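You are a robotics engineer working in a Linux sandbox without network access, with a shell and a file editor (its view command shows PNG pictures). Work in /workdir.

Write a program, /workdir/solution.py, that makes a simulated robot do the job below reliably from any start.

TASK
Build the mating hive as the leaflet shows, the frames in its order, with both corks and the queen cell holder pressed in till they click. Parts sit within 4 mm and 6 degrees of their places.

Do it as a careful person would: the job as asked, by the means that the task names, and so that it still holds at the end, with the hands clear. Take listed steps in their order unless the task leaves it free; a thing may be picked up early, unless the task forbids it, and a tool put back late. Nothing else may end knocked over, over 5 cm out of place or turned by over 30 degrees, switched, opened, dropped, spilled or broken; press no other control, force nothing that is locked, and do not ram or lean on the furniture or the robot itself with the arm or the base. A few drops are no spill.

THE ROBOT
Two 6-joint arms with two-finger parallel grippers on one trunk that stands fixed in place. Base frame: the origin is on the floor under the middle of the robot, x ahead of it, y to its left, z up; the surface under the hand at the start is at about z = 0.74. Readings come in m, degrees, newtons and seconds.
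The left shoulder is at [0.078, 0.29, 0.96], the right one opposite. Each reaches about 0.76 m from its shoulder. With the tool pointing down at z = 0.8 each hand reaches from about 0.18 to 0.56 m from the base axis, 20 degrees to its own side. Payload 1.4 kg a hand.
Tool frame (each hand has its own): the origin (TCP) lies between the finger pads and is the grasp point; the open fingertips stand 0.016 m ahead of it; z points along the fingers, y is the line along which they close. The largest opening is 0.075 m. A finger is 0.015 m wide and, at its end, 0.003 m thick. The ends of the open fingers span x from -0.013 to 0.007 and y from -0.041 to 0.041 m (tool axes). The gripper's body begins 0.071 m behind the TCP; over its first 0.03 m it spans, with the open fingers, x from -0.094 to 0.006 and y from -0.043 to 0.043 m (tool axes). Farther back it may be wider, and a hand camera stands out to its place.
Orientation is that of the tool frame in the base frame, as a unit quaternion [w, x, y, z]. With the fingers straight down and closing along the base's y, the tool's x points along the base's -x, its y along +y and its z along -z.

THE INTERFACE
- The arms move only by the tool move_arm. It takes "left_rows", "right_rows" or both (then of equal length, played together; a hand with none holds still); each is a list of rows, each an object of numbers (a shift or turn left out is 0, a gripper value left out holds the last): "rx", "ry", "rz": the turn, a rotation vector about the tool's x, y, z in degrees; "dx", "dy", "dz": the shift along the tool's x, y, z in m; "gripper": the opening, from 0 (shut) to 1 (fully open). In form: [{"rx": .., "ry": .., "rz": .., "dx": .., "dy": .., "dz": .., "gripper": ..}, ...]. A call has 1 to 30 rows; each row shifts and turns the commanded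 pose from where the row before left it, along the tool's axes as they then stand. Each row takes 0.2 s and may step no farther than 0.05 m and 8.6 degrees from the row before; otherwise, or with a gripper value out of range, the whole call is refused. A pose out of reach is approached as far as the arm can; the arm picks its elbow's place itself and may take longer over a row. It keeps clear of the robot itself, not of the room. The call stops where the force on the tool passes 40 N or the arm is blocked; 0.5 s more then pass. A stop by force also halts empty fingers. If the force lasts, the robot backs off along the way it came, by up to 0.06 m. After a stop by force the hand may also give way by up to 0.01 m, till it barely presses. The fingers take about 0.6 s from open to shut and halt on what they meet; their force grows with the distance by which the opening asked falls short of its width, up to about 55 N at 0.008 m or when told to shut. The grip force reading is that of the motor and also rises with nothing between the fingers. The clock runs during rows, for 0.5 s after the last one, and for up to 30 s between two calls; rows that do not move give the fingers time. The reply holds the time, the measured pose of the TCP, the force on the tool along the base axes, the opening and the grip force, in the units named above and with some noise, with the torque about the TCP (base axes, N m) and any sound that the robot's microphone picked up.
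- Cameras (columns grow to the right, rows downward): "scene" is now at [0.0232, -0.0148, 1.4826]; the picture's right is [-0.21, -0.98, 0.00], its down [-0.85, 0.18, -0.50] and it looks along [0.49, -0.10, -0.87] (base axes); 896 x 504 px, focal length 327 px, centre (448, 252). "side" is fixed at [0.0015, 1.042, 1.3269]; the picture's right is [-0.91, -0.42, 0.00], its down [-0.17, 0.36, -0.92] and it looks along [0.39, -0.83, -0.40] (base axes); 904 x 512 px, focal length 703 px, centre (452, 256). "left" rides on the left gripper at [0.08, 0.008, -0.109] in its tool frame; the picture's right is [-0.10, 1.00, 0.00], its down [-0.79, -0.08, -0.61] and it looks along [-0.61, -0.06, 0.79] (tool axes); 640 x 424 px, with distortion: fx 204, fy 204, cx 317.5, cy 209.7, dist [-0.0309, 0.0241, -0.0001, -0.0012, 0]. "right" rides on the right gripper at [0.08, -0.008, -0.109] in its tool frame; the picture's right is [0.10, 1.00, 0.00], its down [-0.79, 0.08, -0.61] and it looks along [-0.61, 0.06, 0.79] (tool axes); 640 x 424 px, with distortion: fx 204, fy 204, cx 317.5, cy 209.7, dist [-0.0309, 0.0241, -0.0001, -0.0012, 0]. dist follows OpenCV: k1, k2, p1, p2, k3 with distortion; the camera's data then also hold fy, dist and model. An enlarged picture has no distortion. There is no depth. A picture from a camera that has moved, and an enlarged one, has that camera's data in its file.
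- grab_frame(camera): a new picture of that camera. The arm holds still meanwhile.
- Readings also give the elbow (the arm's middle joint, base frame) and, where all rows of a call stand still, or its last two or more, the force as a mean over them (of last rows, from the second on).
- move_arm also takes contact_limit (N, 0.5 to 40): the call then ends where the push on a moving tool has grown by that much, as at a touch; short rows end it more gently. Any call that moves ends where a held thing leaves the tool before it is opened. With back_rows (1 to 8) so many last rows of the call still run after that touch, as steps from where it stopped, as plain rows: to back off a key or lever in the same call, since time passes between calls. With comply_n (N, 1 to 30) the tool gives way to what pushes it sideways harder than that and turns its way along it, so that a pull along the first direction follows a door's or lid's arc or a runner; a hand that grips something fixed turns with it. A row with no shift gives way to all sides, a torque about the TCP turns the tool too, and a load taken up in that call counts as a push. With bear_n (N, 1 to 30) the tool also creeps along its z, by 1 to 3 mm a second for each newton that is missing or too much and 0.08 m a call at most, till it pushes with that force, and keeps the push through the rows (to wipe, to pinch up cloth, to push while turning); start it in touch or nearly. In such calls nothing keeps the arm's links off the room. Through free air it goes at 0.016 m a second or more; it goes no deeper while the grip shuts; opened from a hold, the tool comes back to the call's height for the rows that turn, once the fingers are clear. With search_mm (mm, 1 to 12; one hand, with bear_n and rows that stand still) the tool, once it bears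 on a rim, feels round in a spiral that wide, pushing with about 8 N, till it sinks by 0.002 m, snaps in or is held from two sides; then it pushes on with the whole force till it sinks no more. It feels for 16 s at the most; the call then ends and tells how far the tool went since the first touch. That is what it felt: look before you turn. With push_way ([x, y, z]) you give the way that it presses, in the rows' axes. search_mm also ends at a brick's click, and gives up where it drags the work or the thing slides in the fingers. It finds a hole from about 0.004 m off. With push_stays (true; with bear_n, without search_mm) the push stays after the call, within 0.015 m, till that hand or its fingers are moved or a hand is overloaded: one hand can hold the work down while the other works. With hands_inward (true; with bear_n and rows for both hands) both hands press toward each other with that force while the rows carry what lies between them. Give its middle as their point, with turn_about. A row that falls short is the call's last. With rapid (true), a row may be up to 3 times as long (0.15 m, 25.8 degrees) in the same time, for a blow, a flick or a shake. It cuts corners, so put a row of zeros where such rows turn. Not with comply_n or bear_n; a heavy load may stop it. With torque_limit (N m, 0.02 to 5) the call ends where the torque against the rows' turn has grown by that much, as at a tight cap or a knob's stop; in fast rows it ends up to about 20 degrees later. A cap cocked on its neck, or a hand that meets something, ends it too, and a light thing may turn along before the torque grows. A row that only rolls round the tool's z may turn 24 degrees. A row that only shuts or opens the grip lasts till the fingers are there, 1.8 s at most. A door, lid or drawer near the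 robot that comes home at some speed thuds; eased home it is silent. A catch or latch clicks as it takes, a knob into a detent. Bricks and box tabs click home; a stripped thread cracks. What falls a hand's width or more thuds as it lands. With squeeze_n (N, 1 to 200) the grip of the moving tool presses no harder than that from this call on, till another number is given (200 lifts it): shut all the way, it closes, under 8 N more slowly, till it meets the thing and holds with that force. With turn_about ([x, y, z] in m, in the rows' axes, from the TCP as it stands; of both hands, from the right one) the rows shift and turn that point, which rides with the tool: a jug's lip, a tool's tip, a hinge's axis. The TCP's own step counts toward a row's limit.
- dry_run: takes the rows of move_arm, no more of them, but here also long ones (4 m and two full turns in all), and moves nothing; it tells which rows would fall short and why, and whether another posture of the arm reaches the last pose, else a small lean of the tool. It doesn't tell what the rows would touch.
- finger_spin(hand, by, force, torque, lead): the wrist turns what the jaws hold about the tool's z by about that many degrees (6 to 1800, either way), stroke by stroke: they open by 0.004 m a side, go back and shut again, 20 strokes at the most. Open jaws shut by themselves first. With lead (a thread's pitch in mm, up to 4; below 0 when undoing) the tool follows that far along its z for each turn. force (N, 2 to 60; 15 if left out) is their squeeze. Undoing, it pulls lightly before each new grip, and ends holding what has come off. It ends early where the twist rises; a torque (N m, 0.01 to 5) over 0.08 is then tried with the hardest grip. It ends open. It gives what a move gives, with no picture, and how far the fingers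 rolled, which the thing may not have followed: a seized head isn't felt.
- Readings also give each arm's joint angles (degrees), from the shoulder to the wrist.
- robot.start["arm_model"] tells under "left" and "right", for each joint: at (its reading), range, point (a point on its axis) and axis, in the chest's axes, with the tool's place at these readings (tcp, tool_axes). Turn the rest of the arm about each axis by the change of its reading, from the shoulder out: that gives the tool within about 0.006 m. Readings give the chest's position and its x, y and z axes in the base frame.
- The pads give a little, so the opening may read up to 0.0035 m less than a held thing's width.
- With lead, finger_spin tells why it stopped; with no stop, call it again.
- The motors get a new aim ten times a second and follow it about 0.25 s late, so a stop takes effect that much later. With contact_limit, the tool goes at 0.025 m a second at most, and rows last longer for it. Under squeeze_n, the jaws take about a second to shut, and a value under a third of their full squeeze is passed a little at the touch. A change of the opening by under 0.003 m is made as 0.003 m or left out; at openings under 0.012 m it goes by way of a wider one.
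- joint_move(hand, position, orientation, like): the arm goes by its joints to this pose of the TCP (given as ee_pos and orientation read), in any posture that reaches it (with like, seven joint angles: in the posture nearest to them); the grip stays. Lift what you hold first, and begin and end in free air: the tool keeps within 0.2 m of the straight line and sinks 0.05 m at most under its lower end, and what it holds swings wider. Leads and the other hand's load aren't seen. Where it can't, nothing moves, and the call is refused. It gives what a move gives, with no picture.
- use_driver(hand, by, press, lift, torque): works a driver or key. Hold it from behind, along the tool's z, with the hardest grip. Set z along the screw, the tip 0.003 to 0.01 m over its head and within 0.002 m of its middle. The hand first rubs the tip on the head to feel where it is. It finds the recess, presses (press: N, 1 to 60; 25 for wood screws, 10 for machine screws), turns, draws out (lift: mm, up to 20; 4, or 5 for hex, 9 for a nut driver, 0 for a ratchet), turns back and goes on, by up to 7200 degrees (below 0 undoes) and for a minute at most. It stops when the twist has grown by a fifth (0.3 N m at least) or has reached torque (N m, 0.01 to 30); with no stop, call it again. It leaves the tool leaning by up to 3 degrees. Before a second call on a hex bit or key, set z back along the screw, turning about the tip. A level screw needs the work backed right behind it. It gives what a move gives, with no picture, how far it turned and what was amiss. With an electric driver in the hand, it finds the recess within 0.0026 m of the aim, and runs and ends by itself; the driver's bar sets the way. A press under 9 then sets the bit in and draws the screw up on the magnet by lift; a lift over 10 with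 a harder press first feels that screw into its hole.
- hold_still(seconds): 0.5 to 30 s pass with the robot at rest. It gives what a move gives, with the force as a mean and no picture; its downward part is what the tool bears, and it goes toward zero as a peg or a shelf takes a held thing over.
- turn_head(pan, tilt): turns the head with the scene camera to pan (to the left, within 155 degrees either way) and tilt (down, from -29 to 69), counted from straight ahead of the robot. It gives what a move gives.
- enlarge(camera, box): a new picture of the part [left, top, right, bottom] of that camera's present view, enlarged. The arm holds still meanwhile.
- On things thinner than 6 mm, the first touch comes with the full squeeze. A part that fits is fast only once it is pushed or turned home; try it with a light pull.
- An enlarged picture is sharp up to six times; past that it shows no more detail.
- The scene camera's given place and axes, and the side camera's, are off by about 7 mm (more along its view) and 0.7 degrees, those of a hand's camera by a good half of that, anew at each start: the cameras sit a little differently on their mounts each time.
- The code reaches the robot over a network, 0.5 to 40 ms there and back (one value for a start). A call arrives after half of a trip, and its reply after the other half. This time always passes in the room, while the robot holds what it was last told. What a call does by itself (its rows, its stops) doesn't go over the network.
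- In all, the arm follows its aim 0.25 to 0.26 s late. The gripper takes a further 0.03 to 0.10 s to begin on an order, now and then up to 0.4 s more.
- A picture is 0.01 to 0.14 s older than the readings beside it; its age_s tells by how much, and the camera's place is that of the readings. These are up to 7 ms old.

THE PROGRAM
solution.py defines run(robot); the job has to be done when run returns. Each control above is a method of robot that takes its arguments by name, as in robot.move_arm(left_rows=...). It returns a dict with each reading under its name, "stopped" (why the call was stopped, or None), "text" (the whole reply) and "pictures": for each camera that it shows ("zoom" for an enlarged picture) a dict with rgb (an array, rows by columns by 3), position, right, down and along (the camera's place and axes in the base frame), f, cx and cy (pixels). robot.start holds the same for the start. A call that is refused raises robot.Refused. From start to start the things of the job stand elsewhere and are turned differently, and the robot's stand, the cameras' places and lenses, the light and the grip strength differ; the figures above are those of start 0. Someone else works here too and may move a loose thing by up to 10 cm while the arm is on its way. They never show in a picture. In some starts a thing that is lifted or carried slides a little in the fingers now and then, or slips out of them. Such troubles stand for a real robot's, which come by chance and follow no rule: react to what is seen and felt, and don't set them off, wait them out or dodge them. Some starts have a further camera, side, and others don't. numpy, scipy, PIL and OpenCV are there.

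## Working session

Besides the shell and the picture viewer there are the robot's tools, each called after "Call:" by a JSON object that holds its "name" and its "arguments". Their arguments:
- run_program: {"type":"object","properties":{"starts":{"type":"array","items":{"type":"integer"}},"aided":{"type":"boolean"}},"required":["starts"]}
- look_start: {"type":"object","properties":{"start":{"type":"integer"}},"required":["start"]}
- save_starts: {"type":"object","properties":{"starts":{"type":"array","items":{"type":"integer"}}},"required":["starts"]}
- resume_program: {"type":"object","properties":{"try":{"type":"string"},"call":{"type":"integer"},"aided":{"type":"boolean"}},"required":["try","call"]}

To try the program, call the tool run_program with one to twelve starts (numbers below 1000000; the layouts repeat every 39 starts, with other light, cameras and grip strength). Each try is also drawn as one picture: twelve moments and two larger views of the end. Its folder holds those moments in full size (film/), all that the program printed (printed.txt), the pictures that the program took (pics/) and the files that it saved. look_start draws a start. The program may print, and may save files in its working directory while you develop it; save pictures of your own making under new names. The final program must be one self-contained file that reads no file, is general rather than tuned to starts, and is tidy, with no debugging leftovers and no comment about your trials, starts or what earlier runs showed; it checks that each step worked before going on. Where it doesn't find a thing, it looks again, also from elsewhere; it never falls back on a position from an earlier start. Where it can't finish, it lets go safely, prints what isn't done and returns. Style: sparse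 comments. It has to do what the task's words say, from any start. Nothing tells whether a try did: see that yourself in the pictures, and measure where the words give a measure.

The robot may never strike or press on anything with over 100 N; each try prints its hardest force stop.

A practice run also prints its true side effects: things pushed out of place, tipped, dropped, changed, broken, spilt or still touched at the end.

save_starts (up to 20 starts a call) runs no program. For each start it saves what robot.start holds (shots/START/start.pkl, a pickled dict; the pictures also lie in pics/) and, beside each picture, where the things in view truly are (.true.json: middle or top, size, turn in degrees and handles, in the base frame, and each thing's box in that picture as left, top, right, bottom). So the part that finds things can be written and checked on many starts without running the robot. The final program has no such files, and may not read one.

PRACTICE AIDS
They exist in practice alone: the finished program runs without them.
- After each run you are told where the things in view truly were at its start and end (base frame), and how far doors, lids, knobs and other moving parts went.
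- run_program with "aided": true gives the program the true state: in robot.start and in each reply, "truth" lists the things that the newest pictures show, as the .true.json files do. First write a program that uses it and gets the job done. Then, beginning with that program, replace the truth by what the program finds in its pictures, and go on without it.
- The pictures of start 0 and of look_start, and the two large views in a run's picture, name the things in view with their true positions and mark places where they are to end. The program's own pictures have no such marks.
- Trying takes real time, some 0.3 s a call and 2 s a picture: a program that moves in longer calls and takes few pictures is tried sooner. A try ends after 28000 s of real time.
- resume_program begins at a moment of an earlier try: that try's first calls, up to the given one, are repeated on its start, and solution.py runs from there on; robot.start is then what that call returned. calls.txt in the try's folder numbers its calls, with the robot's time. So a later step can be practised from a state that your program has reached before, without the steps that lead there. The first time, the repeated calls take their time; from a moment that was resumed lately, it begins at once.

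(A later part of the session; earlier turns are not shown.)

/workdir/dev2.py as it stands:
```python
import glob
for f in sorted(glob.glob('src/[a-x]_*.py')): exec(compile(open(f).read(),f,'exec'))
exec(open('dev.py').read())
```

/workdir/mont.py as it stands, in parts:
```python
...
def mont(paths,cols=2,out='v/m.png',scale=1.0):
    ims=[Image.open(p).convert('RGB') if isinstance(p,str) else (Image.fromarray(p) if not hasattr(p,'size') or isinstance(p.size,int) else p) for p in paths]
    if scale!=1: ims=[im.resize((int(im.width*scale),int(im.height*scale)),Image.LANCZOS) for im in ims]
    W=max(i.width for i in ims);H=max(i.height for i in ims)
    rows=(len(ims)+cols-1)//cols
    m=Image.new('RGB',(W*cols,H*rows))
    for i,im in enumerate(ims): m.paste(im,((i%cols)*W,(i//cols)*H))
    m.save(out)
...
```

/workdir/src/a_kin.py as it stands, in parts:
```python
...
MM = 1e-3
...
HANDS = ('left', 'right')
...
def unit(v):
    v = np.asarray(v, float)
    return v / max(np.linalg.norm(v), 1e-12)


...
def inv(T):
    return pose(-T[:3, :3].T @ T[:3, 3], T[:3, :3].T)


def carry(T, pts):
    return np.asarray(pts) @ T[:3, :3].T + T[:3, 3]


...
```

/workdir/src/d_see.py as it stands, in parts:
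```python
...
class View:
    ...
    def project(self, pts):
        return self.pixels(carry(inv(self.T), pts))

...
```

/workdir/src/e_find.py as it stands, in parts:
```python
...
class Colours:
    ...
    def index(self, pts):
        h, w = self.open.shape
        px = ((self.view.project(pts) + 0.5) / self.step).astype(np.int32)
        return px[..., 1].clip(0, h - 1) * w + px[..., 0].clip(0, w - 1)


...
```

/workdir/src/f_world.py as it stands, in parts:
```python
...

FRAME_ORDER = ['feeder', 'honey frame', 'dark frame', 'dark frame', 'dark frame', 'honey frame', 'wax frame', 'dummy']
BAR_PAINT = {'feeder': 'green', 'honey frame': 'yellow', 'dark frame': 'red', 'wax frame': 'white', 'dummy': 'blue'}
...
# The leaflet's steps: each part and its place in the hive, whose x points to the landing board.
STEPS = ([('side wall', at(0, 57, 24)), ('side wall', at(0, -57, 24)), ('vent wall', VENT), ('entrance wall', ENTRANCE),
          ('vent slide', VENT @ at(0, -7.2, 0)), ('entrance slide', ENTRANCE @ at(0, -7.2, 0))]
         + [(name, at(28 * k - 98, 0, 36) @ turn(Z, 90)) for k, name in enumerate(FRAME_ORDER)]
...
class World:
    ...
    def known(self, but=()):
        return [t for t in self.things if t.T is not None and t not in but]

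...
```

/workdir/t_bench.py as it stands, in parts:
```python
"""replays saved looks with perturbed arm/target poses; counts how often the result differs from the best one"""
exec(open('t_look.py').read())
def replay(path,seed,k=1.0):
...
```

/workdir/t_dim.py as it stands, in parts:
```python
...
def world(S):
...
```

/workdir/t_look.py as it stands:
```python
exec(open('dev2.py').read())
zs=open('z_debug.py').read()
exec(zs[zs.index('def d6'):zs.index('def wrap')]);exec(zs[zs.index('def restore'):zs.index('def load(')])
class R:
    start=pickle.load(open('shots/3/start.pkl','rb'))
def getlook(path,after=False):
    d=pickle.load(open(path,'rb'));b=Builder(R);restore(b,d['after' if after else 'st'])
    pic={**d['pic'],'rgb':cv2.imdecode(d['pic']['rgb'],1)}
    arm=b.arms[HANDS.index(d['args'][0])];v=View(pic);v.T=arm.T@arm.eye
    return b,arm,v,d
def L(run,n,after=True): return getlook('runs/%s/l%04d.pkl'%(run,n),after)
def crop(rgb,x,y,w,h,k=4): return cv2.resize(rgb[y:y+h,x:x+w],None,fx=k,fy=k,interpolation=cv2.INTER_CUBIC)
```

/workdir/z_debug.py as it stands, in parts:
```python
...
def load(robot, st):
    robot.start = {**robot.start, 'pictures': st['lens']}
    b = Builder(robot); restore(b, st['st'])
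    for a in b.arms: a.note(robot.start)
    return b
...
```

View /workdir/v/m.png

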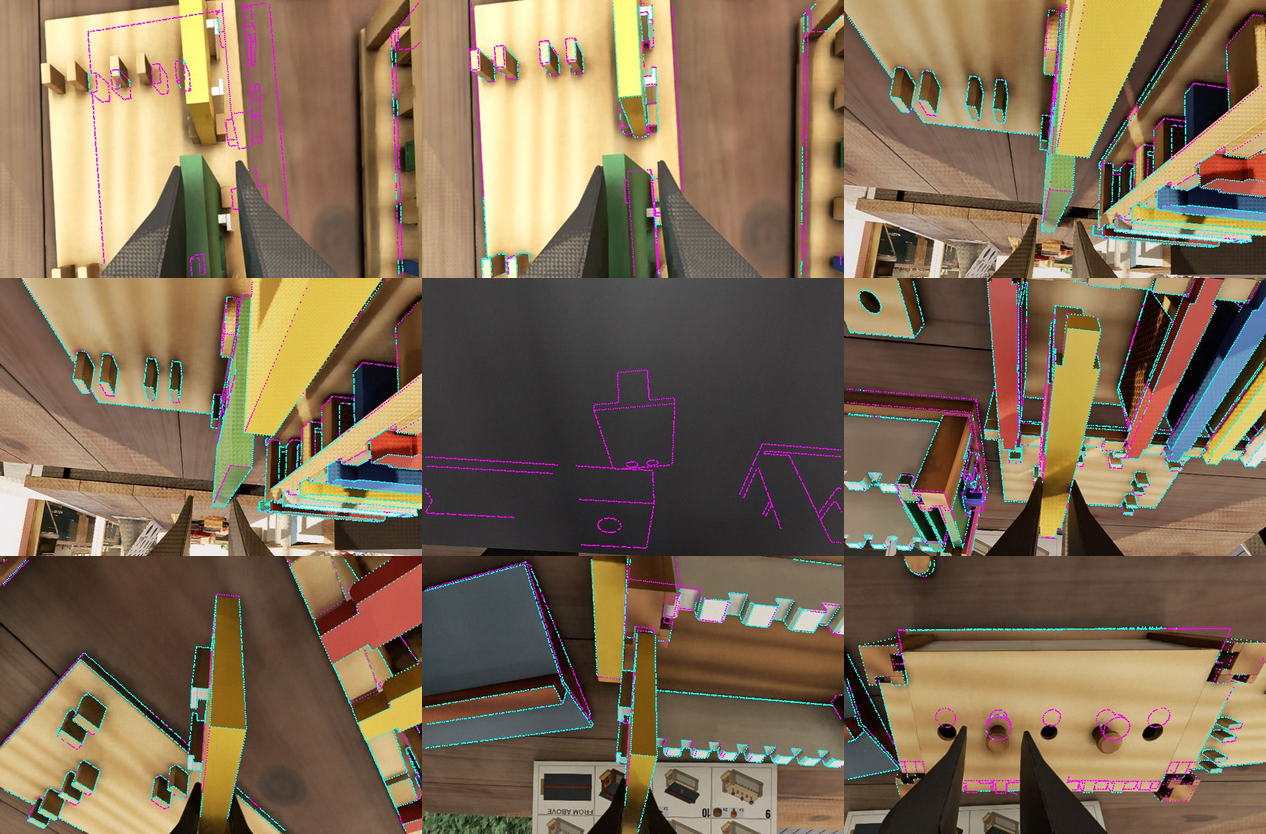

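```bash
cd /workdir; cat > t_tmp.py <<'E'
exec(open('t_look.py').read())
def around3(run,n,name,p,size=22,k=None):
    b,arm,v,d=L(run,n);t=min([t for t in b.world.known() if t.name==name],key=lambda t:np.linalg.norm(t.centre-arm.T[:3,3]))
    c=carry(t.T,np.array(p)*MM);uv=v.project(c);r=size*MM*v.f/carry(inv(v.T),c)[2]
    M=np.array([[160/r,0,160-uv[0]*160/r],[0,160/r,160-uv[1]*160/r]])
    return cv2.warpAffine(v.rgb,M,(320,320),flags=cv2.INTER_CUBIC)
def best(runs,name,p,n=2,face=None):
    out=[]
    for run in runs:
        for f in sorted(glob.glob('runs/%s/l*.pkl'%run))[::1]:
            if f not in C:
                d=pickle.load(open(f,'rb'));st=pickle.loads(d['after']);a=st['arms'][HANDS.index(d['args'][0])]
                C[f]=(a['T'],a['eye'],d['pic']['f'],d['pic']['cx'],d['pic']['cy'],[(t['name'],t['T']) for t in st['things']])
            T,eye,fo,cx,cy,ts=C[f];t=min([x for nm,x in ts if nm==name],key=lambda x:np.linalg.norm(x[:3,3]-T[:3,3]))
            l=carry(inv(T@eye)@t,np.array(p)*MM);u=l[:2]/l[2]*fo+(cx,cy);s=unit((inv(t)@T@eye)[:3,3]-np.array(p)*MM)
            if l[2]>0.03 and 50<u[0]<590 and 50<u[1]<370 and (face is None or s@unit(face)>0.75): out.append((fo/l[2],run,int(f[-8:-4])))
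    out.sort(reverse=True);res=[]
    for s,run,k in out:
        if all(abs(k-k2)>25 or run!=r2 for r2,k2 in res): res.append((run,k))
    return res[:n]
C={};R3=['012_start8','012_start1','012_start0'];ims=[]
for name,p,face,n in (('hive',(122,55,128),(-.4,-.4,1),2),('hive',(-122,-55,128),(0,0,1),2),('vent wall',(40,-5,3),(0,-1,.5),1),('vent wall',(0,-8,27),(0,-1,.5),1),('entrance wall',(18,-8,34),(0,-.5,1),2),('honey frame',(55,0,74),None,1),('dark frame',(-44,0,4),(-1,0,.5),1),('vent slide',(0,0,30),None,2)):
    for run,k in best(R3,name,p,n,face): ims.append(around3(run,k,name,p,22 if 'slide' not in name else 40));print(name,run,k)
mont(ims,4)
E
python3 t_tmp.py
```

```text
hive 012_start1 60
hive 012_start0 78
hive 012_start1 389
hive 012_start8 487
vent wall 012_start1 277
vent wall 012_start1 277
entrance wall 012_start8 177
entrance wall 012_start1 187
honey frame 012_start8 531
dark frame 012_start1 192
vent slide 012_start1 245
vent slide 012_start1 277
```

View /workdir/v/m.png

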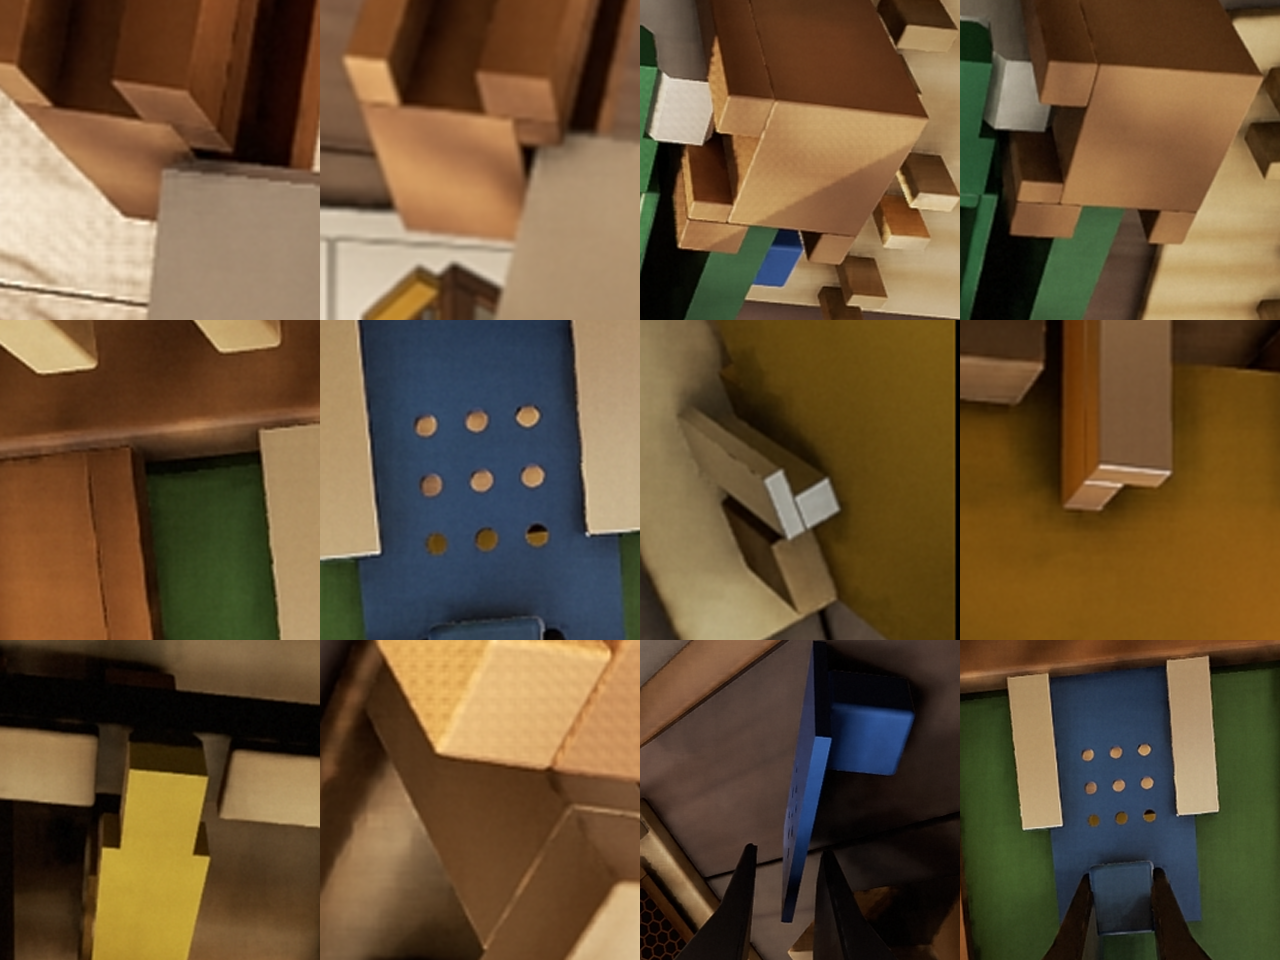

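```bash
cd /workdir && wc -l src/*.py && nproc && free -g && cat src/a_kin.py src/b_solid.py
```

```text
  203 src/a_kin.py
  124 src/b_solid.py
  120 src/c_shapes.py
  293 src/d_see.py
  170 src/e_find.py
  193 src/f_world.py
  130 src/g_hand.py
  231 src/h_plan.py
  175 src/i_arm.py
  272 src/j_job.py
 1911 total
2
               total        used        free      shared  buff/cache   available
Mem:               3           0           3           0           0           3
Swap:              0           0           0
"""Builds the mating hive: finds the parts by fitting their shapes to the pictures and sets them in by sight and feel."""
import functools
import itertools

import cv2
import numpy as np
from scipy import ndimage
from scipy.spatial import ConvexHull
from scipy.spatial.transform import Rotation

MM = 1e-3
X, Y, Z = np.eye(3)
HANDS = ('left', 'right')
OTHER = {'left': 'right', 'right': 'left'}
SIDE = {'left': 1.0, 'right': -1.0}


# ---------------------------------------------------------------- poses

def unit(v):
    v = np.asarray(v, float)
    return v / max(np.linalg.norm(v), 1e-12)


def rot(vec):
    return cv2.Rodrigues(np.asarray(vec, float).reshape(3, 1))[0]


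def rotvec(R):
    return Rotation.from_matrix(R[:3, :3]).as_rotvec()


def pose(p=(0, 0, 0), R=None):
    T = np.eye(4)
    T[:3, 3] = p
    if R is not None:
        T[:3, :3] = R[:3, :3]
    return T


def at(x=0.0, y=0.0, z=0.0):
    """A shift given in millimetres."""
    return pose((x * MM, y * MM, z * MM))


def turn(axis, degrees):
    return pose(R=rot(unit(axis) * np.radians(degrees)))


def inv(T):
    return pose(-T[:3, :3].T @ T[:3, 3], T[:3, :3].T)


def carry(T, pts):
    return np.asarray(pts) @ T[:3, :3].T + T[:3, 3]


def shifted(T, d):
    return pose(T[:3, 3] + d, T)


def yaw_of(T):
    return np.degrees(np.arctan2(T[1, 0], T[0, 0]))


def gap(A, B):
    """Distance (m) and angle (degrees) between two poses."""
    c = (np.sum(A[:3, :3] * B[:3, :3]) - 1) / 2
    return np.linalg.norm(A[:3, 3] - B[:3, 3]), np.degrees(np.arccos(np.clip(c, -1, 1)))


def blend(A, B, s):
    return pose(A[:3, 3] * (1 - s) + B[:3, 3] * s, A[:3, :3] @ rot(s * rotvec(inv(A) @ B)))


def tool_pose(p, z, y):
    z = unit(z)
    y = unit(y - z * np.dot(y, z))
    return pose(p, np.column_stack([np.cross(y, z), y, z]))


# ---------------------------------------------------------------- arms

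UPPER, FORE, BEND, LINK = 0.264, 0.25224, np.radians(13.76), 0.074
WRIST = np.array([0.044, 0.0, 0.1663])
SHOULDER_Z = 0.96
Q_LOW = np.array([-148.0, -88, 2, -88, 2, -118])
Q_HIGH = np.array([173.0, 118, 175, 88, 178, 118])


def arm_base(hand):
    return np.array([0.06, 0.3 * SIDE[hand], SHOULDER_Z])


def arm_chain(hand, q):
    """Tool poses and the joints' points and axes for joint angles q (n by 6, degrees)."""
    a = np.radians(np.atleast_2d(q))
    m = SIDE[hand]
    az = -m * a[:, 0]
    e = np.stack([np.cos(az), np.sin(az), 0 * az], 1)
    s = np.stack([-np.sin(az), np.cos(az), 0 * az], 1)

    def lean(t):
        return e * np.sin(t)[:, None] + Z * np.cos(t)[:, None]

    shoulder = arm_base(hand) + 0.02 * e
    elbow = shoulder + UPPER * lean(a[:, 1])
    pitch = elbow + FORE * lean(a[:, 1] + a[:, 2] - BEND)
    link = lean(a[:, 1] + a[:, 2] + a[:, 3])
    wrist = pitch + LINK * link
    swing = (m * (a[:, 4] - np.pi / 2))[:, None]
    z = link * np.cos(swing) + s * np.sin(swing)
    y0 = s * np.cos(swing) - link * np.sin(swing)
    x0 = np.cross(y0, z)
    roll = (-m * a[:, 5])[:, None]
    x = x0 * np.cos(roll) + y0 * np.sin(roll)
    T = np.tile(np.eye(4), (len(a), 1, 1))
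    T[:, :3, 0], T[:, :3, 1], T[:, :3, 2] = x, np.cross(z, x), z
    T[:, :3, 3] = wrist + T[:, :3, :3] @ WRIST
    points = np.stack([arm_base(hand) + 0 * e, shoulder, elbow, pitch, wrist, wrist], 1)
    axes = np.stack([-m * Z + 0 * e, s, s, s, -m * x0, -m * z], 1)
    return T, points, axes


def arm_solve(hand, T):
    """Joint angles for tool poses T (n by 4 by 4), and the reach that is left (mm)."""
    T = np.asarray(T).reshape(-1, 4, 4)
    m = SIDE[hand]
    w = T[:, :3, 3] - T[:, :3, :3] @ WRIST - arm_base(hand)
    az = np.arctan2(w[:, 1], w[:, 0])
    e = np.stack([np.cos(az), np.sin(az), 0 * az], 1)
    s = np.stack([-np.sin(az), np.cos(az), 0 * az], 1)
    z = T[:, :3, 2]
    swing = np.arcsin(np.clip(np.sum(z * s, 1), -1, 1))
    total = np.arctan2(np.sum(z * e, 1), z[:, 2]) % (2 * np.pi)
    link = e * np.sin(total)[:, None] + Z * np.cos(total)[:, None]
    r = np.hypot(w[:, 0], w[:, 1]) - 0.02 - LINK * np.sin(total)
    h = w[:, 2] - LINK * np.cos(total)
    span = np.hypot(r, h)
    bend = np.arccos(np.clip((span ** 2 - UPPER ** 2 - FORE ** 2) / (2 * UPPER * FORE), -1, 1))
    q2 = np.arctan2(r, h) - np.arctan2(FORE * np.sin(bend), UPPER + FORE * np.cos(bend))
    y0 = s * np.cos(swing)[:, None] - link * np.sin(swing)[:, None]
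    x = T[:, :3, 0]
    roll = np.arctan2(np.sum(x * y0, 1), np.sum(x * np.cross(y0, z), 1))
    q = np.degrees(np.stack([-m * az, q2, bend + BEND, total - q2 - bend - BEND, m * swing + np.pi / 2, -m * roll], 1))
    return q, (UPPER + FORE - span) / MM


class Chain:
    """An arm's kinematics, with what pictures have shown of its errors: joint offsets, joint play, a shift and a drift."""

    SPREAD = np.repeat([2.2, 0.4, 0.008, 0.0015], [6, 6, 3, 3])
    FADES = np.repeat([False, True, False, True], [6, 6, 3, 3])

    def __init__(self, hand):
        self.hand = hand
        self.error, self.doubt = np.zeros(18), np.diag(self.SPREAD ** 2)

    @property
    def offset(self):
        return self.error[:6] + self.error[6:12]

    @property
    def shift(self):
        return self.error[12:15] + self.error[15:]

    def forward(self, q):
        """True tool poses and joint points for joint readings."""
        T, points, _ = arm_chain(self.hand, q + self.offset)
        T[:, :3, 3] += self.shift
        return T, points + self.shift

    def solve(self, T):
        """Joint readings for true tool poses, and the room left to the limits (below 0: out of reach)."""
        q, spare = arm_solve(self.hand, pose(-self.shift) @ np.asarray(T))
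        q = q - self.offset
        bend = np.radians(q[:, 2]) - BEND
        stretch = np.sign(bend) * (1 - np.cos(bend / 2)) * (UPPER + FORE) / MM
        return q, np.min([np.minimum(q - Q_LOW, Q_HIGH - q).min(1), spare + 2, stretch], 0)

    def effect(self, q):
        """How the errors shift and turn the tool."""
        T, points, axes = [a[0] for a in arm_chain(self.hand, q + self.offset)]
        J = np.radians(np.hstack([np.cross(axes, T[:3, 3] - points), axes]).T)
        return np.hstack([J, J, np.eye(6, 3), np.eye(6, 3)])

    def travel(self, degrees):
        keep = np.where(self.FADES, np.exp(-degrees / 60), 1)
        self.error = keep * self.error
        self.doubt = self.doubt * np.outer(keep, keep) + np.diag(self.SPREAD ** 2 * (1 - keep ** 2 + 0.04 * self.FADES))

    def ways(self, q):
        H = self.effect(q)
        return np.linalg.cholesky(H @ self.doubt @ H.T)

    def learn(self, q, T, doubt):
        """Takes in that the tool is truly at T, give or take doubt."""
        H = self.effect(q)
        K = self.doubt @ H.T @ np.linalg.inv(H @ self.doubt @ H.T)
        for _ in range(3):
            now = self.forward(q)[0][0]
            self.error = self.error + K @ np.r_[T[:3, 3] - now[:3, 3], rotvec(T @ inv(now))]
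        self.doubt = self.doubt - K @ H @ self.doubt + K @ doubt @ K.T


# ---------------------------------------------------------------- shapes (millimetres)

# Brightness, red and yellow of each paint against the table top: facing up, and facing sideways.
PAINT = {
    'table': (0, 0, 0, 0, 0, 0), 'oak': (.19, .07, .18, -.46, .21, .29), 'pine': (.36, -.07, .06, -.25, .06, .17),
    'white': (.58, -.18, -.18, .1, -.11, -.04), 'paper': (.45, -.15, -.14, .15, -.13, -.08),
    'yellow': (.38, -.1, .3, -.12, .08, .63), 'green': (.16, -.53, -.12, -.42, -.48, .02),
    'red': (.19, .42, .13, -.26, .53, .22), 'scarlet': (.15, .52, .15, -.3, .85, .38),
    'blue': (.25, -.51, -.55, -.45, -.45, -.56), 'slate': (.03, -.3, -.3, -.5, -.23, -.24),
    'ridge': (.01, .23, .16, -.66, .28, .17), 'steel': (.22, -.16, -.13, 0, .01, .13), 'cork': (.3, 0, .15, -.4, .14, .23),
    'knob': (.06, .11, .2, -.5, .21, .29), 'orange': (.28, .12, .36, -.25, .42, .52), 'cell': (.36, -.05, .22, 0, .06, .3),
    'wax': (0, .05, .34, -.45, .02, .21), 'comb': (-.35, .25, .14, -.78, .04, .03), 'hole': (-.43, .03, .08, -.43, .03, .08),
    'black': (-.6, -.19, -.2, -.7, -.17, -.18), 'any': (.3, 0, 0, -.2, 0, 0),
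}
PAINTS = list(PAINT)
TONES = np.array(list(PAINT.values())).reshape(-1, 2, 3)


class Solid:
    """A convex piece: its corners, face planes and edges."""

    def __init__(self, corners, paint, smooth=False):
        self.corners = np.asarray(corners, float) * MM
        self.paint = PAINTS.index(paint)
        hull = ConvexHull(self.corners)
        planes, face = [], []
        for eq in hull.equations:
            same = [i for i, p in enumerate(planes) if p[:3] @ eq[:3] > 0.9999]
            face.append(same[0] if same else len(planes))
            if not same:
                planes.append(eq)
        self.planes = np.array(planes)
        self.edges = []
        for i, (tri, near) in enumerate(zip(hull.simplices, hull.neighbors)):
            for k in range(3):
                if near[k] > i and face[near[k]] != face[i]:
                    n1, n2 = self.planes[face[i], :3], self.planes[face[near[k]], :3]
                    self.edges.append((tri[k - 1], tri[k - 2], n1, n2, smooth and n1 @ n2 > 0.9))

    def depth(self, pts):
        """Signed distance of points from the nearest face (below 0: inside)."""
        return (pts @ self.planes[:, :3].T + self.planes[:, 3]).max(-1)


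def block(xs, ys, zs, paint):
    xs, ys = [(-v / 2, v / 2) if np.isscalar(v) else v for v in (xs, ys)]
    return Solid(list(itertools.product(xs, ys, zs)), paint)


def slab(outline, ys, paint):
    """An outline in x and z, drawn out along y."""
    ys = (-ys / 2, ys / 2) if np.isscalar(ys) else ys
    return Solid([(x, y, z) for x, z in outline for y in ys], paint)


def beam(outline, xs, paint):
    """An outline in y and z, drawn out along x."""
    return Solid([(x, y, z) for y, z in outline for x in xs], paint)


def peg(x, y, rings, paint):
    """A turned piece given by (diameter, z) rings."""
    t = np.arange(24) * np.pi / 12
    return Solid([(x + d / 2 * np.cos(a), y + d / 2 * np.sin(a), z) for d, z in rings for a in t], paint, True)


def bore(x, z, across, thick):
    """A hole through a plate that stands along x and z."""
    t = np.arange(12) * np.pi / 6
    return slab(np.c_[x + across / 2 * np.cos(t), z + across / 2 * np.sin(t)], thick + 0.1, 'hole')


class Shape:
    """Convex pieces, with points along the edges that a picture can show."""

    def __init__(self, solids, marks=()):
        self.solids = list(solids) + list(marks)
        self.hard = list(solids)
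        self.corners = np.vstack([s.corners for s in self.solids])
        self.first = np.cumsum([0] + [len(s.corners) for s in self.solids])
        ends, share, facts = [], [], []
        for s, first in zip(self.solids, self.first):
            for a, b, n1, n2, smooth in s.edges:
                n = int(np.linalg.norm(s.corners[a] - s.corners[b]) / MM + 0.7)
                for k in range(n):
                    ends.append((first + a, first + b))
                    share.append((k + 0.5) / n)
                    facts.append((*n1, *n2, smooth))
        ends, share, facts = np.array(ends), np.array(share)[:, None], np.array(facts)
        a, b = self.corners[ends[:, 0]], self.corners[ends[:, 1]]
        pts, n1, n2 = a + share * (b - a), facts[:, :3], facts[:, 3:6]
        buried = np.zeros((3, len(pts)), bool)
        for k, d in enumerate((n1 + n2, n1 - n2, n2 - n1)):
            for s in self.solids:
                buried[k] |= s.depth(pts + 0.1 * MM * d) < -1e-7
        keep = ~buried[0] & (np.abs(np.sum(n1 * n2, 1)) > 0.1) | ~buried.all(0)
        self.ends, self.share = ends[keep], share[keep]
        self.pts, self.n1, self.n2, self.smooth = pts[keep], n1[keep], n2[keep], facts[keep, 6] > 0
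        self.dirs = ((b - a) / np.linalg.norm(b - a, axis=1)[:, None])[keep]
        self.rank = (np.arange(len(self.pts)) * 0.6180339887) % 1
        self.low, self.high = self.corners.min(0), self.corners.max(0)
        self.centre = (self.low + self.high) / 2
        self.radius = np.linalg.norm(self.high - self.low) / 2


class Thing:
    """A shape at a pose; base is the fixture that it sits in, if any."""

    def __init__(self, name, shape, T=None):
        self.name, self.shape, self.T = name, shape, T
        self.base, self.sure = None, True

    @property
    def centre(self):
        return carry(self.T, self.shape.centre)

    @property
    def loose(self):
        return self.name not in ('hive', 'rack', 'stand', 'tray')

    def ways(self):
        return leeway((1.2, 1.2, 0.3), (0.03, 0.03, 0.3)) if not self.loose else leeway((2, 2, 0.7), (0.7, 0.7, 1))
```

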